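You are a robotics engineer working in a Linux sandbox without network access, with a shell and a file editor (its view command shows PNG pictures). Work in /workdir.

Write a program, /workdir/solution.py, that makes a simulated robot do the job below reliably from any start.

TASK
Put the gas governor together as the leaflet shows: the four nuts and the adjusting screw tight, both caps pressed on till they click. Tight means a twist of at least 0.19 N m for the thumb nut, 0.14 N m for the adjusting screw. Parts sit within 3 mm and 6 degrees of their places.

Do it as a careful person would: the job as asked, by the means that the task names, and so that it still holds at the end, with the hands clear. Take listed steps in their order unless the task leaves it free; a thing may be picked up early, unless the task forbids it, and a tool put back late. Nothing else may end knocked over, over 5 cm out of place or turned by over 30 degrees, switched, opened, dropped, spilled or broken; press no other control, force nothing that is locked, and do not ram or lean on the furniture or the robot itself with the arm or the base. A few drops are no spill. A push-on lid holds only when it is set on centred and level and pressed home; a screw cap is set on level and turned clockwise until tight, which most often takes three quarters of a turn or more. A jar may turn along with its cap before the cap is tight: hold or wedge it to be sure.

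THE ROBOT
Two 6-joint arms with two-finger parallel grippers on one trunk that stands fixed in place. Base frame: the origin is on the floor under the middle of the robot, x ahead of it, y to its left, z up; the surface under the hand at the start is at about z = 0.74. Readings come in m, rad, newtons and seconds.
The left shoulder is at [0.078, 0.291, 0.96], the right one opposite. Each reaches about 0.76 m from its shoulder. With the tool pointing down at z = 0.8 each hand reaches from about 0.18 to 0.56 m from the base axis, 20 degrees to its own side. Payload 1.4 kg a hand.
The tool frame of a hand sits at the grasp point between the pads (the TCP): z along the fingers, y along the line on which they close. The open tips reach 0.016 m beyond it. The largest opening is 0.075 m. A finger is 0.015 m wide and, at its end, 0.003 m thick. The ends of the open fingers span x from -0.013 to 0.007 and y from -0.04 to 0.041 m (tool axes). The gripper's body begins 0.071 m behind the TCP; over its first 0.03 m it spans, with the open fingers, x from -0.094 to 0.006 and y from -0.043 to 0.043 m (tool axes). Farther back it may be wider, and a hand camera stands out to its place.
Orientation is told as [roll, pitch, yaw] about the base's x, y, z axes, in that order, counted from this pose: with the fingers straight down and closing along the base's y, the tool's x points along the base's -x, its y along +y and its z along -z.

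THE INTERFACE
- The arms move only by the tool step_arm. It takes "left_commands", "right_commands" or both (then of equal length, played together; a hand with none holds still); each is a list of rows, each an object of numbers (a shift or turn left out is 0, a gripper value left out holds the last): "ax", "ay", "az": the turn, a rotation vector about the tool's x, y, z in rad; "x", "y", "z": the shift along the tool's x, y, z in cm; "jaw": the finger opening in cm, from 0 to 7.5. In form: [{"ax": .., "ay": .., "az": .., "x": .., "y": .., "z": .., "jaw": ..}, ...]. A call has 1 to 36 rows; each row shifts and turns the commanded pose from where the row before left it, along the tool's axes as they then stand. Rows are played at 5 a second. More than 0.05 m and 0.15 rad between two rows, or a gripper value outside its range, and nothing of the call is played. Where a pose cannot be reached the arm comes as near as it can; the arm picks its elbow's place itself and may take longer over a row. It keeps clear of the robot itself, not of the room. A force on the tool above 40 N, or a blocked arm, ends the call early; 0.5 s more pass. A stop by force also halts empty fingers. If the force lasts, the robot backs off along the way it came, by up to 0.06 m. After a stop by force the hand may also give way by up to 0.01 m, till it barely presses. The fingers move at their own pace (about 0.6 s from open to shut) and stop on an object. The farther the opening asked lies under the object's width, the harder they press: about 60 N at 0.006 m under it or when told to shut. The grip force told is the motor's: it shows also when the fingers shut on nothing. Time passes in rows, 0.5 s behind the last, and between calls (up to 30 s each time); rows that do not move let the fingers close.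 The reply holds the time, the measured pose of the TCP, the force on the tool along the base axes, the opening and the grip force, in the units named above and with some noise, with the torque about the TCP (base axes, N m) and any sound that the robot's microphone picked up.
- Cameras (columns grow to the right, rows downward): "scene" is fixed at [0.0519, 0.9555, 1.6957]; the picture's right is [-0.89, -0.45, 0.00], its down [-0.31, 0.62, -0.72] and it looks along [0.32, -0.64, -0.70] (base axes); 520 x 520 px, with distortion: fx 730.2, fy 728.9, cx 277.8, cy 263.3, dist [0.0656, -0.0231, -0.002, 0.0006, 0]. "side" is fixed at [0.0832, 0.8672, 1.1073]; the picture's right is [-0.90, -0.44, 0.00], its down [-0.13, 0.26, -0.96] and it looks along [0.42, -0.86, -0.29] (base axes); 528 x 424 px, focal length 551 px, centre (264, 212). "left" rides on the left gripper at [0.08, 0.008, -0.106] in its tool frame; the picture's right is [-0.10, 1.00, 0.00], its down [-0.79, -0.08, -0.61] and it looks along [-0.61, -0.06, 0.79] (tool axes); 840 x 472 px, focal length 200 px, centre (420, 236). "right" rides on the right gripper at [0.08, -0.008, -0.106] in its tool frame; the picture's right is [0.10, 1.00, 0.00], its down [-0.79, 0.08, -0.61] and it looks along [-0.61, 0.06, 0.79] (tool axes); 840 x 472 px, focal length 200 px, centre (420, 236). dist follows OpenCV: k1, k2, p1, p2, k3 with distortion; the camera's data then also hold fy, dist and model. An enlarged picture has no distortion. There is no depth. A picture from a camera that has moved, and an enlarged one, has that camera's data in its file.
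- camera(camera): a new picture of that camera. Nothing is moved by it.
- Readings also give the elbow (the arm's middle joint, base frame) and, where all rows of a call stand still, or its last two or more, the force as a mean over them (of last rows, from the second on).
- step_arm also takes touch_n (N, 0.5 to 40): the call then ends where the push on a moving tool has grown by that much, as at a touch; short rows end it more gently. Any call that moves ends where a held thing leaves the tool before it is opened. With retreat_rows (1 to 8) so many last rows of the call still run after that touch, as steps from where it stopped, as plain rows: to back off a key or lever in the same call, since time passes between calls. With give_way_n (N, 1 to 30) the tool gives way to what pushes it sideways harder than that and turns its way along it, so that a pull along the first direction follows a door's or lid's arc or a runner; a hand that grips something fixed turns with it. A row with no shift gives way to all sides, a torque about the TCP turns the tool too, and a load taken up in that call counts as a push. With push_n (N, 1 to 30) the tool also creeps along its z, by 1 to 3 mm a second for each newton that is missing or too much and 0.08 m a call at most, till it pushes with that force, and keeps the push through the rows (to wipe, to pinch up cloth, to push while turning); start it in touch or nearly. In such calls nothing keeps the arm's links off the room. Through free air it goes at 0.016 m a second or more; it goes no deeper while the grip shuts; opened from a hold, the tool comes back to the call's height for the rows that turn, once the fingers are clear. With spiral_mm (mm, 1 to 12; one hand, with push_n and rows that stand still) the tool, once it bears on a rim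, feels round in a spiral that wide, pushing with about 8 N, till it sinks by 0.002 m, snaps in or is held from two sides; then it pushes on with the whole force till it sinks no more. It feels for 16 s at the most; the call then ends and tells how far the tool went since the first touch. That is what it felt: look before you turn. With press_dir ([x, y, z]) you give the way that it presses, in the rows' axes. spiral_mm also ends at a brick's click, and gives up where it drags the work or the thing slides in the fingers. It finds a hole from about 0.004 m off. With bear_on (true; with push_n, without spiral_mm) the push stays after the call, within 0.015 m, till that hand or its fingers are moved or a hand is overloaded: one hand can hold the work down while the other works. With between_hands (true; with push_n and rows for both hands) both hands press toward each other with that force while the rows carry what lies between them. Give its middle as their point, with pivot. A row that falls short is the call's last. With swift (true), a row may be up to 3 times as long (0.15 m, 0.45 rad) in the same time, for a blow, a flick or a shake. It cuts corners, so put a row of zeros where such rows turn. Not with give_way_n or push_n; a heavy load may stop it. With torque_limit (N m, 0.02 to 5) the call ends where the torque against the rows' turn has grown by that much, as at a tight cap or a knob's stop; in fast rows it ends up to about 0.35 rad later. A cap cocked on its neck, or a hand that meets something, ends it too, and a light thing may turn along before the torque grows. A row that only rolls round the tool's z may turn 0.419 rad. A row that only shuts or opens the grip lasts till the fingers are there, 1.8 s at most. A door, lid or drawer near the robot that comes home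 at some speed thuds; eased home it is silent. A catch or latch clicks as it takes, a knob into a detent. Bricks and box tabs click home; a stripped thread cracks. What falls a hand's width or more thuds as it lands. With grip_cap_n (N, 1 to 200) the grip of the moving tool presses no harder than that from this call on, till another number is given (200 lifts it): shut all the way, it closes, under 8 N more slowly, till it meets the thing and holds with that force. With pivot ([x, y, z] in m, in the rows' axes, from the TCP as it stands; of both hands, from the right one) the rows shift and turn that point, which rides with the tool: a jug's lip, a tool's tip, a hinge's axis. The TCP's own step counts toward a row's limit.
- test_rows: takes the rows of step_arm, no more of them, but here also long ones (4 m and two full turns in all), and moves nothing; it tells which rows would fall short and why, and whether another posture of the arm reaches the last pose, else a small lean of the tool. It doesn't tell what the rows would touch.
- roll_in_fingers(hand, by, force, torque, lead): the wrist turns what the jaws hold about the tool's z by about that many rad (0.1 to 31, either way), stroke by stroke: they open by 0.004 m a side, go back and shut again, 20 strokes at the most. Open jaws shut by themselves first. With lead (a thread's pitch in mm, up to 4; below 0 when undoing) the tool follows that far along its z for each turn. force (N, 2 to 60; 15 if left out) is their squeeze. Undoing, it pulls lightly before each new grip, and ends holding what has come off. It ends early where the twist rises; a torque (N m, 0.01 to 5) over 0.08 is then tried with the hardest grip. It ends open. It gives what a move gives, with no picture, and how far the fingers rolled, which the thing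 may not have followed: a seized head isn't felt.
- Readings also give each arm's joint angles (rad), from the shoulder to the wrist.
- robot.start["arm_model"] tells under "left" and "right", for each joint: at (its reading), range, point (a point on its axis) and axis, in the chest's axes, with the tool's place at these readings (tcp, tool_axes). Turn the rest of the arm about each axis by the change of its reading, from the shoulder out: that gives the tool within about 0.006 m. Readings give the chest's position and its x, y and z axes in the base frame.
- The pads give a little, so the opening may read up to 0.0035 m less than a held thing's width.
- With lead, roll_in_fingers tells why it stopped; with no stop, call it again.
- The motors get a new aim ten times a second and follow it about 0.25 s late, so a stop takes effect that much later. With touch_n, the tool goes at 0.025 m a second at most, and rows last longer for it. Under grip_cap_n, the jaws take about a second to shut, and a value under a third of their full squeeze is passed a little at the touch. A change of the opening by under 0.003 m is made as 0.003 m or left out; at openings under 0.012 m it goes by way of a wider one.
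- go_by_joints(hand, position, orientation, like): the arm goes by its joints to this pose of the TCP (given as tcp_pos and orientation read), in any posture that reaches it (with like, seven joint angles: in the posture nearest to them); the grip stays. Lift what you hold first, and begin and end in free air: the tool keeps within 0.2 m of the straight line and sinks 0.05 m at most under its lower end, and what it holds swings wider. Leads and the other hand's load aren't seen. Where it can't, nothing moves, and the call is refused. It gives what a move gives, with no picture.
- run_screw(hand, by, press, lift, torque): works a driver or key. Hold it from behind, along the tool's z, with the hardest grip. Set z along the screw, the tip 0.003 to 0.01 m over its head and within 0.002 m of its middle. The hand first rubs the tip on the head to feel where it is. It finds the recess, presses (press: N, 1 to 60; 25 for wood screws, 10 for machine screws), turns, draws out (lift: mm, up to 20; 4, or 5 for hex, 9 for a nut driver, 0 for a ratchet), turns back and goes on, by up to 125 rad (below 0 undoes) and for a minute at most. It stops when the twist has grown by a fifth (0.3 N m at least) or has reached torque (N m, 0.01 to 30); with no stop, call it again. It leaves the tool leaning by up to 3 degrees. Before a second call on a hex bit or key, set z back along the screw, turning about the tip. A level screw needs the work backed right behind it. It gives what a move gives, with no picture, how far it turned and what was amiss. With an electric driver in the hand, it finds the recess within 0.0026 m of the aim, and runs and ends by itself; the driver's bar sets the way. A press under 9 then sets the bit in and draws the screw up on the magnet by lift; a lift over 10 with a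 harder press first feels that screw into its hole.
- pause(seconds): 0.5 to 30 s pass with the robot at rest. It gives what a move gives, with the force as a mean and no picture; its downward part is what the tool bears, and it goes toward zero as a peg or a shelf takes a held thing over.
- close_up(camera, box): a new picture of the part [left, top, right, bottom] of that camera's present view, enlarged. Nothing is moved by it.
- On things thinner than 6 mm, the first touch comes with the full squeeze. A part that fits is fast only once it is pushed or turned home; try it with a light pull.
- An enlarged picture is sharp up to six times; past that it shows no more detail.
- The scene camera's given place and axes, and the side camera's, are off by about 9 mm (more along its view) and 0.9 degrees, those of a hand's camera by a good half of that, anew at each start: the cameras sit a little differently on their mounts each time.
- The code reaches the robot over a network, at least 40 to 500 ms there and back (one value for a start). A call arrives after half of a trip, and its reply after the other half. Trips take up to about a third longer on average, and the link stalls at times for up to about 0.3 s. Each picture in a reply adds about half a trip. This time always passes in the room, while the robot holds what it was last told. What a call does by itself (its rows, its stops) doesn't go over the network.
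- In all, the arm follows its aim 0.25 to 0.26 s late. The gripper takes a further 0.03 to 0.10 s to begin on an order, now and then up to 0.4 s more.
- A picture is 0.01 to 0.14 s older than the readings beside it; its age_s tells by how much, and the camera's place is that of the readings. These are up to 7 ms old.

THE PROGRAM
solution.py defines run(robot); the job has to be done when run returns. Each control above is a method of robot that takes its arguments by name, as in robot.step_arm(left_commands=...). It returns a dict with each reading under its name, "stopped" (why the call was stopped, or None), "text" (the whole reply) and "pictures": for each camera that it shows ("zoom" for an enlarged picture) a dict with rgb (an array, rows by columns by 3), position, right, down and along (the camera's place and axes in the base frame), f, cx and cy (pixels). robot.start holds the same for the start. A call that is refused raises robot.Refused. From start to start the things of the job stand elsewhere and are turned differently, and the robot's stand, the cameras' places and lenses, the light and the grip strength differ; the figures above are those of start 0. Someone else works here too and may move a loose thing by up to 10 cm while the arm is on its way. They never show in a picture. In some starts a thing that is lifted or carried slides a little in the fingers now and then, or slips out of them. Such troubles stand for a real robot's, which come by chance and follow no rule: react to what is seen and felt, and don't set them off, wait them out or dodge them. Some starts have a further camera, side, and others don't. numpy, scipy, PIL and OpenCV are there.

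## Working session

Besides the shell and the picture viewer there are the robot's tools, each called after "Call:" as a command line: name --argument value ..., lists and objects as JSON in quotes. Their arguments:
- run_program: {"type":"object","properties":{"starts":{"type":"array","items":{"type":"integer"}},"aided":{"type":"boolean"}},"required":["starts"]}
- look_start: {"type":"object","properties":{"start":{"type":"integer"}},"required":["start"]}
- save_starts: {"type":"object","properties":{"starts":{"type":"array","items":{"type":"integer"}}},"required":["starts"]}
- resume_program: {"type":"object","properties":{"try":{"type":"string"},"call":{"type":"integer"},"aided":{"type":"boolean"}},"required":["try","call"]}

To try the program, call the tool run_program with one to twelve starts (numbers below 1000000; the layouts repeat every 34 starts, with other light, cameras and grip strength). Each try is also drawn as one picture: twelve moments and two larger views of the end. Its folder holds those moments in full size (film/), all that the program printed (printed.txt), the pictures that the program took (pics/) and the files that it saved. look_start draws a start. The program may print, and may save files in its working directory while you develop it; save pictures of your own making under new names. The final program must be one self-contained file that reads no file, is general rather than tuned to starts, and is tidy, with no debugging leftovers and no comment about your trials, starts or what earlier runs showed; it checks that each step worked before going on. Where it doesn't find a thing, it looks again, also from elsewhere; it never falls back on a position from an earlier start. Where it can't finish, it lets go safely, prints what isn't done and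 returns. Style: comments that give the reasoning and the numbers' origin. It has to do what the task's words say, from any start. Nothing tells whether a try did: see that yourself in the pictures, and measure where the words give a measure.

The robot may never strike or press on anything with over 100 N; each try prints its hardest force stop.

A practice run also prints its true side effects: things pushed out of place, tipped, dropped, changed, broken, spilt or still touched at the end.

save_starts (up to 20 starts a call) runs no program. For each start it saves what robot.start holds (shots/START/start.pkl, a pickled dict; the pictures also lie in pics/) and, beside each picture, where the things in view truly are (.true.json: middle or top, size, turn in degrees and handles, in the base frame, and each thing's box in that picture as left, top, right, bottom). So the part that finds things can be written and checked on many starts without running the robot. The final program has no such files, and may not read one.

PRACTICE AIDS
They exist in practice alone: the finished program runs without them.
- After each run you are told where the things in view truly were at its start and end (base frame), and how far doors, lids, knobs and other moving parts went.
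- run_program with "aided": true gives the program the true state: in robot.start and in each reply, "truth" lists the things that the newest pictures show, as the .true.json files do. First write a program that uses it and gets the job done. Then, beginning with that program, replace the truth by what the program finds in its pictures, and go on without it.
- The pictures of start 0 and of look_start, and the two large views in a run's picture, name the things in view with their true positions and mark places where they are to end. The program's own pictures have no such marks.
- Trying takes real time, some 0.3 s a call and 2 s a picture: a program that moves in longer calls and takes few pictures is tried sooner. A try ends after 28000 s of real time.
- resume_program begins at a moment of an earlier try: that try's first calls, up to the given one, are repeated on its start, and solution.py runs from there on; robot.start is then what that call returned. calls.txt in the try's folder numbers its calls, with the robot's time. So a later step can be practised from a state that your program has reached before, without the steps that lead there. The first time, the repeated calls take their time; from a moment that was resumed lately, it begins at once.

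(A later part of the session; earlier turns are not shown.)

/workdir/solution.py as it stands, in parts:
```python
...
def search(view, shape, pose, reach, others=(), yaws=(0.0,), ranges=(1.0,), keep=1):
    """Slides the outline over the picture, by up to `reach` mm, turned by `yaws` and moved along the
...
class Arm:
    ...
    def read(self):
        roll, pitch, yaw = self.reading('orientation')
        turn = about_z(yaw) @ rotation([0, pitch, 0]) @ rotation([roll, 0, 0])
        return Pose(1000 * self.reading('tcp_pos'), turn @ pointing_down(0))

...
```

Call:
run_program --starts '[266,232,225,227,229,231,234,240,246,249,251,254]'

```text
start 266: the program ran to its end; ended at 1932 s after 1475 calls; force stops 0; side effects: none; picture: runs/085_start266/film.png
truly, at the start (base frame, m): governor body middle [0.323, -0.248, 0.775], turned -93.0 degrees; filter ring middle [0.527, -0.283, 0.756], turned -54.0 degrees; valve spindle middle [0.56, 0.029, 0.762], turned 121.0 degrees; diaphragm middle [0.424, 0.214, 0.75], turned -67.0 degrees; spring middle [0.404, -0.08, 0.759], turned -123.0 degrees; spring button middle [0.479, -0.056, 0.747], turned -131.0 degrees; governor cover middle [0.509, -0.402, 0.775], turned 66.0 degrees; thumb nut middle [0.664, -0.366, 0.746], turned -97.0 degrees; thumb nut middle [0.538, -0.123, 0.746], turned -87.0 degrees; thumb nut middle [0.595, -0.268, 0.746], turned -40.0 degrees; thumb nut middle [0.33, -0.032, 0.746], turned -173.0 degrees; adjusting screw middle [0.582, -0.07, 0.752], turned 59.0 degrees; dust cap middle [0.389, -0.393, 0.753], turned -132.0 degrees; test point cap middle [0.643, 0.225, 0.749], turned -57.0 degrees; swirl disc middle [0.495, 0.52, 0.791], turned -90.0 degrees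; swirl disc rest middle [0.495, 0.52, 0.745], turned -90.0 degrees
truly, at the end (base frame, m): governor body middle [0.321, -0.249, 0.775], turned -96.0 degrees; filter ring middle [0.321, -0.25, 0.768], turned 13.0 degrees; valve spindle middle [0.321, -0.25, 0.774], turned 59.0 degrees; diaphragm middle [0.321, -0.249, 0.796], turned 175.0 degrees; spring middle [0.32, -0.25, 0.819], turned -148.0 degrees; spring button middle [0.321, -0.249, 0.84], turned 131.0 degrees; governor cover middle [0.321, -0.25, 0.823], turned -6.0 degrees; thumb nut middle [0.278, -0.284, 0.8], turned -115.0 degrees; thumb nut middle [0.286, -0.207, 0.8], turned -144.0 degrees; thumb nut middle [0.364, -0.215, 0.8], turned -18.0 degrees; thumb nut middle [0.356, -0.292, 0.8], turned 55.0 degrees; adjusting screw middle [0.321, -0.25, 0.861], turned 46.0 degrees; dust cap middle [0.321, -0.25, 0.864], turned -105.0 degrees; test point cap middle [0.315, -0.313, 0.792], turned 125.0 degrees; swirl disc middle [0.495, 0.52, 0.791], turned -90.0 degrees; swirl disc rest middle [0.495, 0.52, 0.745], turned -90.0 degrees
The thumb nut is tight at 0.33 N m.
The thumb nut is tight at 0.33 N m.
Trying again, as the thumb nut is not where it was.
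The thumb nut is tight at 0.39 N m.
The thumb nut is tight at 0.33 N m.
The adjusting screw is tight at 0.28 N m.
The test point cap has clicked.
The dust cap has clicked.
The governor is put together.

start 232: the program ran to its end; ended at 2366 s after 1696 calls; force stops 0; side effects: none; picture: runs/085_start232/film.png
truly, at the start (base frame, m): governor body middle [0.323, -0.248, 0.775], turned -93.0 degrees; filter ring middle [0.527, -0.283, 0.756], turned -54.0 degrees; valve spindle middle [0.56, 0.029, 0.762], turned 121.0 degrees; diaphragm middle [0.424, 0.214, 0.75], turned -67.0 degrees; spring middle [0.404, -0.08, 0.759], turned -123.0 degrees; spring button middle [0.479, -0.056, 0.747], turned -131.0 degrees; governor cover middle [0.509, -0.402, 0.775], turned 66.0 degrees; thumb nut middle [0.664, -0.366, 0.746], turned -97.0 degrees; thumb nut middle [0.538, -0.123, 0.746], turned -87.0 degrees; thumb nut middle [0.595, -0.268, 0.746], turned -40.0 degrees; thumb nut middle [0.33, -0.032, 0.746], turned -173.0 degrees; adjusting screw middle [0.582, -0.07, 0.752], turned 59.0 degrees; dust cap middle [0.389, -0.393, 0.753], turned -132.0 degrees; test point cap middle [0.643, 0.225, 0.749], turned -57.0 degrees; swirl disc middle [0.495, 0.52, 0.791], turned -90.0 degrees; swirl disc rest middle [0.495, 0.52, 0.745], turned -90.0 degrees
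truly, at the end (base frame, m): governor body middle [0.322, -0.249, 0.775], turned -94.0 degrees; filter ring middle [0.322, -0.249, 0.768], turned 15.0 degrees; valve spindle middle [0.322, -0.248, 0.774], turned 61.0 degrees; diaphragm middle [0.321, -0.249, 0.796], turned -4.0 degrees; spring middle [0.321, -0.249, 0.819], turned -146.0 degrees; spring button middle [0.321, -0.249, 0.84], turned 134.0 degrees; governor cover middle [0.321, -0.248, 0.823], turned -4.0 degrees; thumb nut middle [0.28, -0.285, 0.8], turned -145.0 degrees; thumb nut middle [0.285, -0.207, 0.8], turned -142.0 degrees; thumb nut middle [0.363, -0.212, 0.8], turned -20.0 degrees; thumb nut middle [0.358, -0.29, 0.8], turned 60.0 degrees; adjusting screw middle [0.321, -0.248, 0.861], turned -115.0 degrees; dust cap middle [0.321, -0.248, 0.864], turned -105.0 degrees; test point cap middle [0.318, -0.312, 0.792], turned 89.0 degrees; swirl disc middle [0.495, 0.52, 0.791], turned -90.0 degrees; swirl disc rest middle [0.495, 0.52, 0.745], turned -90.0 degrees
The thumb nut is tight at 0.34 N m.
The thumb nut is tight at 0.34 N m.
The thumb nut is tight at 0.48 N m.
The thumb nut is tight at 0.36 N m.
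Trying again, as the adjusting screw is not in the fingers.
The adjusting screw is tight at 0.34 N m.
Trying again, as the test point cap is not in the fingers.
Trying again, as the test point cap is not in the fingers.
The test point cap has clicked.
The dust cap has clicked.
The governor is put together.

start 225: the program ran to its end; ended at 2166 s after 1510 calls; force stops 0; side effects: none; picture: runs/085_start225/film.png
truly, at the start (base frame, m): governor body middle [0.442, 0.208, 0.775], turned 99.0 degrees; filter ring middle [0.646, 0.512, 0.756], turned 27.0 degrees; valve spindle middle [0.532, 0.471, 0.762], turned 118.0 degrees; diaphragm middle [0.583, 0.336, 0.75], turned -91.0 degrees; spring middle [0.59, 0.449, 0.759], turned 58.0 degrees; spring button middle [0.427, 0.326, 0.747], turned -177.0 degrees; governor cover middle [0.506, 0.028, 0.775], turned 64.0 degrees; thumb nut middle [0.568, 0.177, 0.746], turned -99.0 degrees; thumb nut middle [0.381, -0.062, 0.746], turned 147.0 degrees; thumb nut middle [0.631, -0.058, 0.746], turned 97.0 degrees; thumb nut middle [0.563, -0.144, 0.746], turned 125.0 degrees; adjusting screw middle [0.651, -0.164, 0.752], turned -156.0 degrees; dust cap middle [0.396, 0.068, 0.753], turned 167.0 degrees; test point cap middle [0.379, 0.466, 0.749], turned -34.0 degrees; swirl disc middle [0.495, 0.82, 0.791], turned -90.0 degrees
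truly, at the end (base frame, m): governor body middle [0.431, 0.209, 0.775], turned -15.0 degrees; filter ring middle [0.431, 0.209, 0.768], turned 19.0 degrees; valve spindle middle [0.431, 0.208, 0.774], turned -24.0 degrees; diaphragm middle [0.431, 0.209, 0.796], turned -105.0 degrees; spring middle [0.431, 0.209, 0.819], turned 26.0 degrees; spring button middle [0.431, 0.209, 0.84], turned 160.0 degrees; governor cover middle [0.43, 0.209, 0.823], turned 75.0 degrees; thumb nut middle [0.383, 0.181, 0.8], turned 172.0 degrees; thumb nut middle [0.479, 0.237, 0.8], turned -75.0 degrees; thumb nut middle [0.459, 0.161, 0.8], turned 70.0 degrees; thumb nut middle [0.403, 0.257, 0.8], turned -118.0 degrees; adjusting screw middle [0.43, 0.209, 0.861], turned -94.0 degrees; dust cap middle [0.43, 0.209, 0.865], turned -175.0 degrees; test point cap middle [0.493, 0.192, 0.792], turned -79.0 degrees
The thumb nut is tight at 0.32 N m.
The thumb nut is tight at 0.31 N m.
The thumb nut is tight at 0.34 N m.
The thumb nut is tight at 0.35 N m.
The adjusting screw is tight at 0.41 N m.
The test point cap has clicked.
The dust cap has clicked.
The governor is put together.

start 227: the program ran to its end; ended at 1942 s after 1342 calls; force stops 0; side effects: none; picture: runs/085_start227/film.png
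truly, at the start (base frame, m): governor body middle [0.478, 0.17, 0.775], turned -92.0 degrees; filter ring middle [0.281, 0.233, 0.756], turned -116.0 degrees; valve spindle middle [0.451, 0.32, 0.762], turned 150.0 degrees; diaphragm middle [0.434, 0.567, 0.75], turned 68.0 degrees; spring middle [0.459, 0.432, 0.759], turned 2.0 degrees; spring button middle [0.322, 0.373, 0.747], turned -57.0 degrees; governor cover middle [0.487, 0.0, 0.775], turned 17.0 degrees; thumb nut middle [0.324, 0.159, 0.746], turned 72.0 degrees; thumb nut middle [0.363, 0.216, 0.746], turned 25.0 degrees; thumb nut middle [0.396, -0.162, 0.746], turned -13.0 degrees; thumb nut middle [0.372, 0.064, 0.746], turned -22.0 degrees; adjusting screw middle [0.263, -0.041, 0.752], turned -179.0 degrees; dust cap middle [0.592, 0.224, 0.753], turned 77.0 degrees; test point cap middle [0.359, 0.425, 0.749], turned 78.0 degrees; governor leaflet middle [0.764, 0.256, 0.873], turned -96.0 degrees
truly, at the end (base frame, m): governor body middle [0.332, 0.04, 0.775], turned -46.0 degrees; filter ring middle [0.332, 0.041, 0.768], turned -142.0 degrees; valve spindle middle [0.332, 0.04, 0.774], turned 102.0 degrees; diaphragm middle [0.332, 0.04, 0.796], turned 135.0 degrees; spring middle [0.332, 0.039, 0.819], turned -61.0 degrees; spring button middle [0.331, 0.04, 0.84], turned -120.0 degrees; governor cover middle [0.333, 0.04, 0.823], turned 134.0 degrees; thumb nut middle [0.387, 0.039, 0.8], turned -8.0 degrees; thumb nut middle [0.332, 0.095, 0.8], turned 60.0 degrees; thumb nut middle [0.331, -0.015, 0.8], turned -24.0 degrees; thumb nut middle [0.277, 0.04, 0.8], turned -164.0 degrees; adjusting screw middle [0.333, 0.04, 0.861], turned -163.0 degrees; dust cap middle [0.333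, 0.04, 0.864], turned 39.0 degrees; test point cap middle [0.377, -0.006, 0.792], turned 7.0 degrees
The thumb nut is tight at 0.31 N m.
The thumb nut is tight at 0.36 N m.
The thumb nut is tight at 0.31 N m.
The thumb nut is tight at 0.31 N m.
The adjusting screw is tight at 0.30 N m.
The test point cap has clicked.
The dust cap has clicked.
The governor is put together.

start 229: the program ran to its end; ended at 2310 s after 1425 calls; force stops 0; side effects: none; picture: runs/085_start229/film.png
truly, at the start (base frame, m): governor body middle [0.351, 0.16, 0.775], turned 6.0 degrees; filter ring middle [0.587, 0.136, 0.756], turned -18.0 degrees; valve spindle middle [0.448, 0.37, 0.762], turned 74.0 degrees; diaphragm middle [0.547, 0.296, 0.75], turned -166.0 degrees; spring middle [0.472, 0.133, 0.759], turned 129.0 degrees; spring button middle [0.639, 0.473, 0.747], turned 85.0 degrees; governor cover middle [0.576, -0.012, 0.775], turned -84.0 degrees; thumb nut middle [0.298, -0.224, 0.746], turned -67.0 degrees; thumb nut middle [0.313, -0.013, 0.746], turned -161.0 degrees; thumb nut middle [0.464, 0.053, 0.746], turned 124.0 degrees; thumb nut middle [0.358, -0.06, 0.746], turned -158.0 degrees; adjusting screw middle [0.447, -0.016, 0.752], turned 54.0 degrees; dust cap middle [0.437, -0.153, 0.753], turned -178.0 degrees; test point cap middle [0.495, 0.493, 0.749], turned 170.0 degrees
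truly, at the end (base frame, m): governor body middle [0.314, 0.057, 0.775], turned -1.0 degrees; filter ring middle [0.313, 0.057, 0.768], turned -64.0 degrees; valve spindle middle [0.313, 0.057, 0.774], turned 15.0 degrees; diaphragm middle [0.314, 0.057, 0.796], turned -91.0 degrees; spring middle [0.314, 0.058, 0.819], turned 103.0 degrees; spring button middle [0.314, 0.057, 0.84], turned 4.0 degrees; governor cover middle [0.314, 0.057, 0.823], turned -2.0 degrees; thumb nut middle [0.275, 0.097, 0.8], turned 4.0 degrees; thumb nut middle [0.353, 0.095, 0.8], turned 158.0 degrees; thumb nut middle [0.352, 0.017, 0.8], turned 133.0 degrees; thumb nut middle [0.274, 0.019, 0.8], turned 56.0 degrees; adjusting screw middle [0.314, 0.057, 0.861], turned 150.0 degrees; dust cap middle [0.314, 0.057, 0.864], turned -71.0 degrees; test point cap middle [0.377, 0.055, 0.792], turned -156.0 degrees; swirl disc middle [0.445, 0.77, 0.791], turned -90.0 degrees; swirl disc rest middle [0.445, 0.77, 0.745], turned -90.0 degrees
The thumb nut is tight at 0.33 N m.
The thumb nut is tight at 0.34 N m.
The thumb nut is tight at 0.37 N m.
The thumb nut is tight at 0.33 N m.
The adjusting screw is tight at 0.36 N m.
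The test point cap has clicked.
The dust cap has clicked.
The governor is put together.

start 231: the program ran to its end; ended at 2135 s after 1487 calls; force stops 0; side effects: none; picture: runs/085_start231/film.png
truly, at the start (base frame, m): governor body middle [0.565, 0.2, 0.775], turned 167.0 degrees; filter ring middle [0.589, 0.527, 0.756], turned -84.0 degrees; valve spindle middle [0.382, 0.127, 0.762], turned 130.0 degrees; diaphragm middle [0.494, 0.361, 0.75], turned -94.0 degrees; spring middle [0.308, 0.158, 0.759], turned -147.0 degrees; spring button middle [0.495, 0.566, 0.747], turned -74.0 degrees; governor cover middle [0.5, 0.005, 0.775], turned -12.0 degrees; thumb nut middle [0.325, -0.074, 0.746], turned 148.0 degrees; thumb nut middle [0.297, 0.069, 0.746], turned -13.0 degrees; thumb nut middle [0.656, -0.104, 0.746], turned -49.0 degrees; thumb nut middle [0.623, 0.028, 0.746], turned 11.0 degrees; adjusting screw middle [0.463, -0.101, 0.752], turned 23.0 degrees; dust cap middle [0.317, 0.003, 0.753], turned 74.0 degrees; test point cap middle [0.576, 0.374, 0.749], turned -113.0 degrees
truly, at the end (base frame, m): governor body middle [0.445, 0.222, 0.775], turned -15.0 degrees; filter ring middle [0.444, 0.221, 0.768], turned -119.0 degrees; valve spindle middle [0.444, 0.222, 0.774], turned 145.0 degrees; diaphragm middle [0.444, 0.222, 0.796], turned -15.0 degrees; spring middle [0.444, 0.222, 0.819], turned -130.0 degrees; spring button middle [0.444, 0.222, 0.84], turned -14.0 degrees; governor cover middle [0.445, 0.223, 0.823], turned -15.0 degrees; thumb nut middle [0.397, 0.195, 0.8], turned 55.0 degrees; thumb nut middle [0.493, 0.25, 0.8], turned 55.0 degrees; thumb nut middle [0.472, 0.175, 0.8],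 turned -66.0 degrees; thumb nut middle [0.417, 0.27, 0.8], turned 82.0 degrees; adjusting screw middle [0.445, 0.223, 0.861], turned 81.0 degrees; dust cap middle [0.445, 0.223, 0.864], turned 111.0 degrees; test point cap middle [0.507, 0.206, 0.792], turned -31.0 degrees
Trying again, as the cover is not where it was.
The thumb nut is tight at 0.32 N m.
The thumb nut is tight at 0.34 N m.
The thumb nut is tight at 0.36 N m.
The thumb nut is tight at 0.33 N m.
The adjusting screw is tight at 0.29 N m.
The test point cap has clicked.
The dust cap has clicked.
The governor is put together.

start 234: the program ran to its end; ended at 1946 s after 1410 calls; force stops 0; side effects: none; picture: runs/085_start234/film.png
truly, at the start (base frame, m): governor body middle [0.404, 0.208, 0.775], turned 174.0 degrees; filter ring middle [0.218, 0.191, 0.756], turned 120.0 degrees; valve spindle middle [0.456, 0.559, 0.762], turned -87.0 degrees; diaphragm middle [0.389, 0.385, 0.75], turned -34.0 degrees; spring middle [0.5, 0.507, 0.759], turned 147.0 degrees; spring button middle [0.429, 0.501, 0.747], turned 52.0 degrees; governor cover middle [0.48, 0.06, 0.775], turned -180.0 degrees; thumb nut middle [0.317, -0.095, 0.746], turned 174.0 degrees; thumb nut middle [0.548, -0.136, 0.746], turned -14.0 degrees; thumb nut middle [0.381, -0.062, 0.746], turned 52.0 degrees; thumb nut middle [0.247, -0.074, 0.746], turned 117.0 degrees; adjusting screw middle [0.465, -0.071, 0.752], turned 161.0 degrees; dust cap middle [0.367, 0.093, 0.753], turned -145.0 degrees; test point cap middle [0.293, 0.112, 0.749], turned -171.0 degrees
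truly, at the end (base frame, m): governor body middle [0.409, 0.222, 0.775], turned -13.0 degrees; filter ring middle [0.409, 0.223, 0.768], turned 171.0 degrees; valve spindle middle [0.408, 0.222, 0.774], turned -59.0 degrees; diaphragm middle [0.408, 0.222, 0.796], turned -13.0 degrees; spring middle [0.409, 0.222, 0.819], turned -163.0 degrees; spring button middle [0.408, 0.222, 0.84], turned 9.0 degrees; governor cover middle [0.408, 0.222, 0.823], turned 77.0 degrees; thumb nut middle [0.362, 0.192, 0.8], turned 27.0 degrees; thumb nut middle [0.438, 0.175, 0.8], turned -20.0 degrees; thumb nut middle [0.38, 0.268, 0.8], turned -121.0 degrees; thumb nut middle [0.456, 0.251, 0.8], turned -179.0 degrees; adjusting screw middle [0.408, 0.222, 0.861], turned -89.0 degrees; dust cap middle [0.408, 0.222, 0.864], turned -123.0 degrees; test point cap middle [0.471, 0.207, 0.793], turned -145.0 degrees
Trying again, as the filter ring is not where it was.
The thumb nut is tight at 0.34 N m.
The thumb nut is tight at 0.31 N m.
The thumb nut is tight at 0.34 N m.
The thumb nut is tight at 0.34 N m.
The adjusting screw is tight at 0.29 N m.
The test point cap has clicked.
The dust cap has clicked.
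The governor is put together.

start 240: the program ran to its end; ended at 2017 s after 1301 calls; force stops 0; side effects: none; picture: runs/085_start240/film.png
truly, at the start (base frame, m): governor body middle [0.487, 0.187, 0.775], turned -75.0 degrees; filter ring middle [0.258, 0.111, 0.756], turned -16.0 degrees; valve spindle middle [0.381, 0.211, 0.762], turned -169.0 degrees; diaphragm middle [0.518, 0.366, 0.75], turned 58.0 degrees; spring middle [0.418, 0.311, 0.759], turned 38.0 degrees; spring button middle [0.472, 0.488, 0.747], turned -24.0 degrees; governor cover middle [0.494, 0.004, 0.775], turned 39.0 degrees; thumb nut middle [0.305, -0.092, 0.746], turned -124.0 degrees; thumb nut middle [0.292, 0.398, 0.746], turned -112.0 degrees; thumb nut middle [0.293, 0.249, 0.746], turned -174.0 degrees; thumb nut middle [0.371, -0.036, 0.746], turned -164.0 degrees; adjusting screw middle [0.397, -0.221, 0.752], turned 154.0 degrees; dust cap middle [0.408, -0.148, 0.753], turned -19.0 degrees; test point cap middle [0.401, 0.504, 0.749], turned 107.0 degrees; governor leaflet middle [0.713, 0.175, 0.873], turned -87.0 degrees
truly, at the end (base frame, m): governor body middle [0.329, 0.041, 0.775], turned 44.0 degrees; filter ring middle [0.33, 0.042, 0.768], turned -47.0 degrees; valve spindle middle [0.33, 0.042, 0.774], turned 155.0 degrees; diaphragm middle [0.33, 0.041, 0.796], turned -46.0 degrees; spring middle [0.329, 0.042, 0.819], turned -12.0 degrees; spring button middle [0.329, 0.042, 0.84], turned -102.0 degrees; governor cover middle [0.33, 0.041, 0.823], turned 44.0 degrees; thumb nut middle [0.385, 0.04, 0.8], turned 160.0 degrees; thumb nut middle [0.329, -0.014, 0.8], turned 104.0 degrees; thumb nut middle [0.33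, 0.096, 0.8], turned -149.0 degrees; thumb nut middle [0.274, 0.042, 0.8], turned 141.0 degrees; adjusting screw middle [0.33, 0.041, 0.861], turned -167.0 degrees; dust cap middle [0.33, 0.041, 0.865], turned 8.0 degrees; test point cap middle [0.375, 0.086, 0.792], turned 120.0 degrees; swirl disc middle [0.395, 0.82, 0.791], turned -90.0 degrees
The thumb nut is tight at 0.38 N m.
The thumb nut is tight at 0.31 N m.
The thumb nut is tight at 0.32 N m.
The thumb nut is tight at 0.36 N m.
The adjusting screw is tight at 0.37 N m.
The test point cap has clicked.
The dust cap has clicked.
The governor is put together.

start 246: the program ran to its end; ended at 1969 s after 1337 calls; force stops 0; side effects: none; picture: runs/085_start246/film.png
truly, at the start (base frame, m): governor body middle [0.4, 0.416, 0.775], turned -32.0 degrees; filter ring middle [0.313, 0.202, 0.756], turned -93.0 degrees; valve spindle middle [0.268, 0.447, 0.762], turned 121.0 degrees; diaphragm middle [0.602, 0.477, 0.75], turned 75.0 degrees; spring middle [0.305, 0.276, 0.759], turned 86.0 degrees; spring button middle [0.33, 0.545, 0.747], turned 18.0 degrees; governor cover middle [0.502, -0.109, 0.775], turned 177.0 degrees; thumb nut middle [0.565, 0.072, 0.746], turned -32.0 degrees; thumb nut middle [0.552, 0.231, 0.746], turned -131.0 degrees; thumb nut middle [0.479, 0.077, 0.746], turned 119.0 degrees; thumb nut middle [0.395, 0.195, 0.746], turned 68.0 degrees; adjusting screw middle [0.342, 0.019, 0.752], turned -177.0 degrees; dust cap middle [0.387, -0.11, 0.753], turned -9.0 degrees; test point cap middle [0.542, 0.329, 0.749], turned 24.0 degrees
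truly, at the end (base frame, m): governor body middle [0.4, 0.413, 0.775], turned 16.0 degrees; filter ring middle [0.4, 0.413, 0.768], turned -55.0 degrees; valve spindle middle [0.4, 0.412, 0.774], turned 102.0 degrees; diaphragm middle [0.4, 0.412, 0.796], turned 106.0 degrees; spring middle [0.401, 0.412, 0.819], turned 108.0 degrees; spring button middle [0.4, 0.412, 0.84], turned -10.0 degrees; governor cover middle [0.4, 0.413, 0.823], turned -74.0 degrees; thumb nut middle [0.448, 0.386, 0.8], turned -74.0 degrees; thumb nut middle [0.351, 0.439, 0.8], turned 64.0 degrees; thumb nut middle [0.373, 0.364, 0.8], turned 110.0 degrees; thumb nut middle [0.426, 0.461, 0.8], turned 117.0 degrees; adjusting screw middle [0.4, 0.413, 0.861], turned -114.0 degrees; dust cap middle [0.4, 0.413, 0.864], turned 82.0 degrees; test point cap middle [0.461, 0.431, 0.792], turned 122.0 degrees
The thumb nut is tight at 0.33 N m.
The thumb nut is tight at 0.35 N m.
The thumb nut is tight at 0.31 N m.
The thumb nut is tight at 0.31 N m.
The adjusting screw is tight at 0.27 N m.
The test point cap has clicked.
The dust cap has clicked.
The governor is put together.

start 249: the program ran to its end; ended at 2059 s after 1435 calls; force stops 0; side effects: none; picture: runs/085_start249/film.png
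truly, at the start (base frame, m): governor body middle [0.538, -0.13, 0.775], turned 159.0 degrees; filter ring middle [0.341, 0.322, 0.756], turned -119.0 degrees; valve spindle middle [0.309, 0.128, 0.762], turned 11.0 degrees; diaphragm middle [0.534, 0.193, 0.75], turned 155.0 degrees; spring middle [0.393, 0.161, 0.759], turned -136.0 degrees; spring button middle [0.42, 0.069, 0.747], turned 36.0 degrees; governor cover middle [0.361, -0.198, 0.775], turned -144.0 degrees; thumb nut middle [0.347, 0.004, 0.746], turned 104.0 degrees; thumb nut middle [0.571, -0.437, 0.746], turned -6.0 degrees; thumb nut middle [0.46, -0.384, 0.746], turned 62.0 degrees; thumb nut middle [0.44, -0.315, 0.746], turned -176.0 degrees; adjusting screw middle [0.633, -0.289, 0.752], turned -157.0 degrees; dust cap middle [0.57, 0.031, 0.753], turned 174.0 degrees; test point cap middle [0.434, -0.013, 0.749], turned 123.0 degrees; swirl disc middle [0.495, 0.62, 0.791], turned -90.0 degrees; swirl disc rest middle [0.495, 0.62, 0.745], turned -90.0 degrees
truly, at the end (base frame, m): governor body middle [0.342, -0.01, 0.775], turned 89.0 degrees; filter ring middle [0.343, -0.009, 0.768], turned -177.0 degrees; valve spindle middle [0.343, -0.01, 0.774], turned -11.0 degrees; diaphragm middle [0.342, -0.01, 0.796], turned -91.0 degrees; spring middle [0.342, -0.01, 0.819], turned -166.0 degrees; spring button middle [0.343, -0.01, 0.84], turned 1.0 degrees; governor cover middle [0.342, -0.01, 0.823], turned -91.0 degrees; thumb nut middle [0.303, -0.049, 0.8], turned -104.0 degrees; thumb nut middle [0.382, 0.028, 0.8], turned 122.0 degrees; thumb nut middle [0.381, -0.05, 0.8], turned 17.0 degrees; thumb nut middle [0.304, 0.029, 0.8], turned -89.0 degrees; adjusting screw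 middle [0.342, -0.01, 0.861], turned -112.0 degrees; dust cap middle [0.342, -0.01, 0.864], turned 152.0 degrees; test point cap middle [0.344, 0.054, 0.792], turned -96.0 degrees; swirl disc middle [0.495, 0.62, 0.791], turned -90.0 degrees; swirl disc rest middle [0.495, 0.62, 0.745], turned -90.0 degrees
Trying again, as the valve spindle does not sit right.
The thumb nut is tight at 0.41 N m.
The thumb nut is tight at 0.31 N m.
The thumb nut is tight at 0.31 N m.
The thumb nut is tight at 0.32 N m.
The adjusting screw is tight at 0.30 N m.
The test point cap has clicked.
The dust cap has clicked.
The governor is put together.

start 251: the program ran to its end; ended at 2134 s after 1407 calls; force stops 0; side effects: none; picture: runs/085_start251/film.png
truly, at the start (base frame, m): governor body middle [0.478, 0.166, 0.775], turned -88.0 degrees; filter ring middle [0.519, 0.513, 0.756], turned -24.0 degrees; valve spindle middle [0.37, 0.118, 0.762], turned 70.0 degrees; diaphragm middle [0.511, 0.352, 0.75], turned 106.0 degrees; spring middle [0.376, 0.395, 0.759], turned -82.0 degrees; spring button middle [0.283, 0.371, 0.747], turned 105.0 degrees; governor cover middle [0.543, -0.047, 0.775], turned 145.0 degrees; thumb nut middle [0.353, -0.008, 0.746], turned 119.0 degrees; thumb nut middle [0.292, 0.29, 0.746], turned 25.0 degrees; thumb nut middle [0.287, -0.157, 0.746], turned -101.0 degrees; thumb nut middle [0.266, 0.026, 0.746], turned -104.0 degrees; adjusting screw middle [0.623, 0.154, 0.752], turned -80.0 degrees; dust cap middle [0.552, -0.172, 0.753], turned 116.0 degrees; test point cap middle [0.425, 0.295, 0.749], turned 168.0 degrees
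truly, at the end (base frame, m): governor body middle [0.435, 0.196, 0.775], turned -17.0 degrees; filter ring middle [0.435, 0.197, 0.768], turned 42.0 degrees; valve spindle middle [0.435, 0.196, 0.774], turned 86.0 degrees; diaphragm middle [0.435, 0.196, 0.796], turned 73.0 degrees; spring middle [0.434, 0.196, 0.819], turned -114.0 degrees; spring button middle [0.435, 0.196, 0.84], turned 43.0 degrees; governor cover middle [0.436, 0.195, 0.823], turned 163.0 degrees; thumb nut middle [0.409, 0.245, 0.8], turned -154.0 degrees; thumb nut middle [0.484, 0.222, 0.8], turned 24.0 degrees; thumb nut middle [0.461, 0.147, 0.8], turned 118.0 degrees; thumb nut middle [0.386, 0.17, 0.8], turned 165.0 degrees; adjusting screw middle [0.436, 0.195, 0.861], turned -96.0 degrees; dust cap middle [0.436, 0.195, 0.864], turned 73.0 degrees; test point cap middle [0.496, 0.177, 0.793], turned 119.0 degrees
Trying again, as the cover is not in the fingers.
The thumb nut is tight at 0.36 N m.
The thumb nut is tight at 0.37 N m.
The thumb nut is tight at 0.35 N m.
The thumb nut is tight at 0.37 N m.
The adjusting screw is tight at 0.26 N m.
The test point cap has clicked.
The dust cap has clicked.
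The governor is put together.

start 254: the program ran to its end; ended at 2866 s after 1913 calls; force stops 0; side effects: none; picture: runs/085_start254/film.png
truly, at the start (base frame, m): governor body middle [0.575, -0.03, 0.775], turned 170.0 degrees; filter ring middle [0.553, 0.184, 0.756], turned -93.0 degrees; valve spindle middle [0.441, 0.169, 0.762], turned 67.0 degrees; diaphragm middle [0.378, 0.008, 0.75], turned -94.0 degrees; spring middle [0.653, 0.077, 0.759], turned -59.0 degrees; spring button middle [0.585, 0.083, 0.747], turned 172.0 degrees; governor cover middle [0.536, -0.213, 0.775], turned 96.0 degrees; thumb nut middle [0.323, -0.197, 0.746], turned -53.0 degrees; thumb nut middle [0.397, -0.144, 0.746], turned -145.0 degrees; thumb nut middle [0.409, -0.089, 0.746], turned -137.0 degrees; thumb nut middle [0.337, -0.147, 0.746], turned -154.0 degrees; adjusting screw middle [0.617, -0.298, 0.752], turned -89.0 degrees; dust cap middle [0.448, -0.38, 0.753], turned -30.0 degrees; test point cap middle [0.525, 0.136, 0.749], turned -160.0 degrees; swirl disc middle [0.495, 0.62, 0.791], turned -90.0 degrees; swirl disc rest middle [0.495, 0.62, 0.745], turned -90.0 degrees
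truly, at the end (base frame, m): governor body middle [0.441, -0.26, 0.775], turned 6.0 degrees; filter ring middle [0.441, -0.26, 0.768], turned -170.0 degrees; valve spindle middle [0.441, -0.261, 0.774], turned -6.0 degrees; diaphragm middle [0.44, -0.261, 0.796], turned 6.0 degrees; spring middle [0.44, -0.261, 0.819], turned -128.0 degrees; spring button middle [0.44, -0.261, 0.84], turned -162.0 degrees; governor cover middle [0.441, -0.261, 0.823], turned 95.0 degrees; thumb nut middle [0.476, -0.218, 0.8], turned -87.0 degrees; thumb nut middle [0.398, -0.225, 0.8], turned -86.0 degrees; thumb nut middle [0.483, -0.295, 0.8], turned 120.0 degrees; thumb nut middle [0.405, -0.303, 0.8], turned 55.0 degrees; adjusting screw middle [0.441, -0.261, 0.861], turned -108.0 degrees; dust cap middle [0.441, -0.261, 0.864], turned -9.0 degrees; test point cap middle [0.504, -0.254, 0.792], turned 137.0 degrees
Trying again, as the diaphragm does not sit right.
Trying again, as the spring is not in the fingers.
Trying again, as the spring button is not in the fingers.
The thumb nut is tight at 0.38 N m.
The thumb nut is tight at 0.35 N m.
The thumb nut is tight at 0.31 N m.
The thumb nut is tight at 0.33 N m.
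The adjusting screw is tight at 0.30 N m.
The test point cap has clicked.
The dust cap has clicked.
The governor is put together.
```

```bash
cd /workdir && md5sum solution.py /tmp/solution_085.py && python3 - <<'E'
import re
s=open('solution.py').read()
print('open/pickle/debug:',re.findall(r'\bopen\(|pickle|DBG|truth|\bsay\(|\blog\(',s)[:10])
print('trial words:',[l.strip() for l in s.split('\n') if re.search(r'(#|""").*\b(trial|earlier run|start \d+|run \d+|debug)',l)])
print('longest line',max(map(len,s.split('\n'))))
E
grep -ih "thud\|crack" runs/085_*/calls.txt | head; for d in runs/085_*; do echo $d $(grep -c "not in the fingers" $d/printed.txt); done
```

```text
1d0aebb104f4ae1e5e6cdaa008a36953  solution.py
1d0aebb104f4ae1e5e6cdaa008a36953  /tmp/solution_085.py
open/pickle/debug: ['log(']
trial words: []
longest line 120
runs/085_start225 0
runs/085_start227 0
runs/085_start229 0
runs/085_start231 0
runs/085_start232 3
runs/085_start234 0
runs/085_start240 0
runs/085_start246 0
runs/085_start249 0
runs/085_start251 1
runs/085_start254 2
runs/085_start266 0
```

View /workdir/runs/085_start254/film.png

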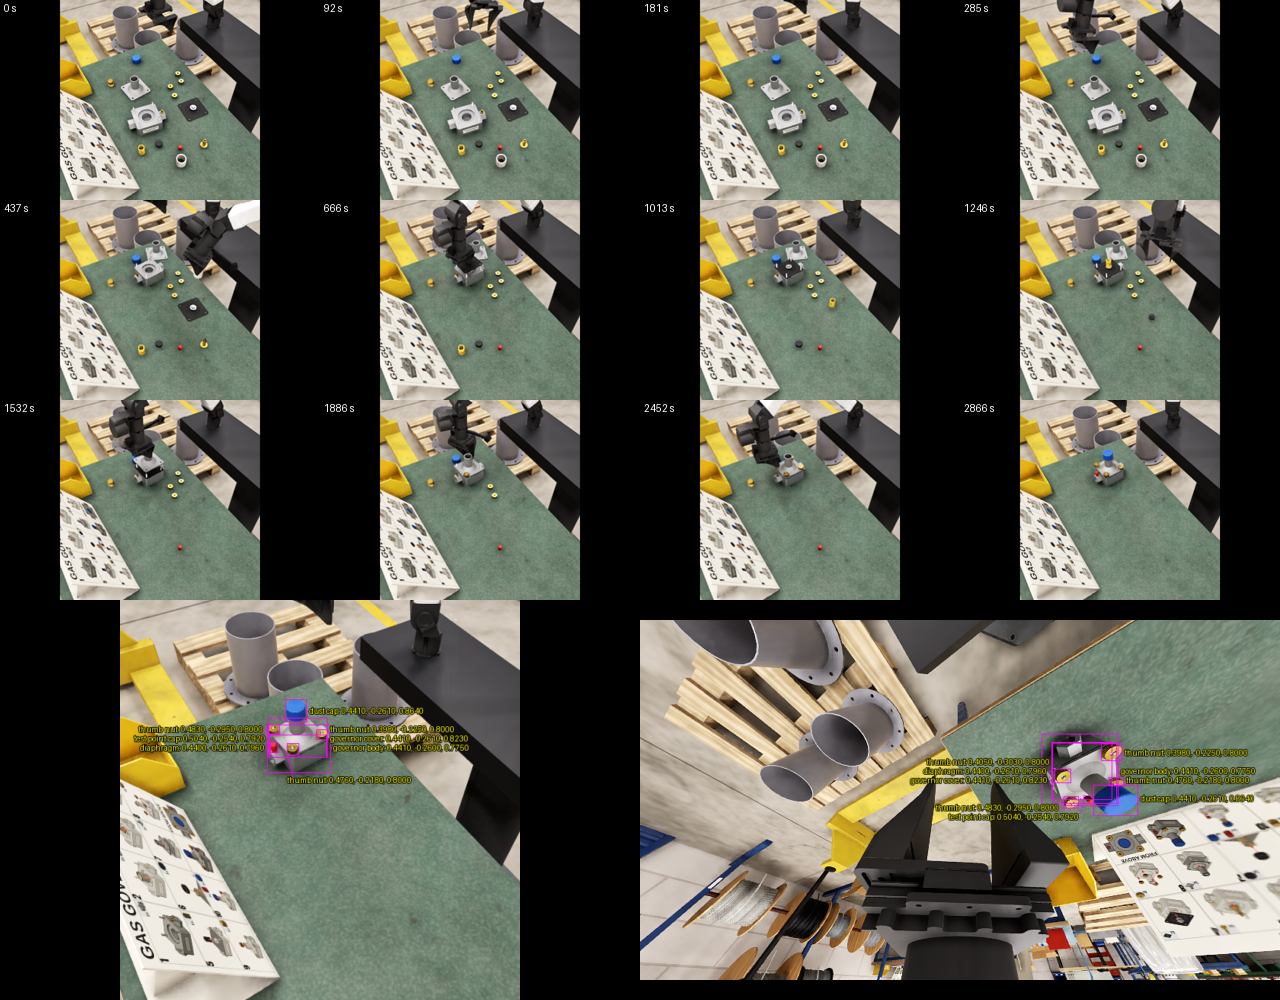

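```bash
cd /workdir && grep -n "\blog(" solution.py
```

```text
415:        r, g, b = np.log(cv2.GaussianBlur(self.rgb.astype(np.float32), (0, 0), 0.7) + 6).transpose(2, 0, 1)
```

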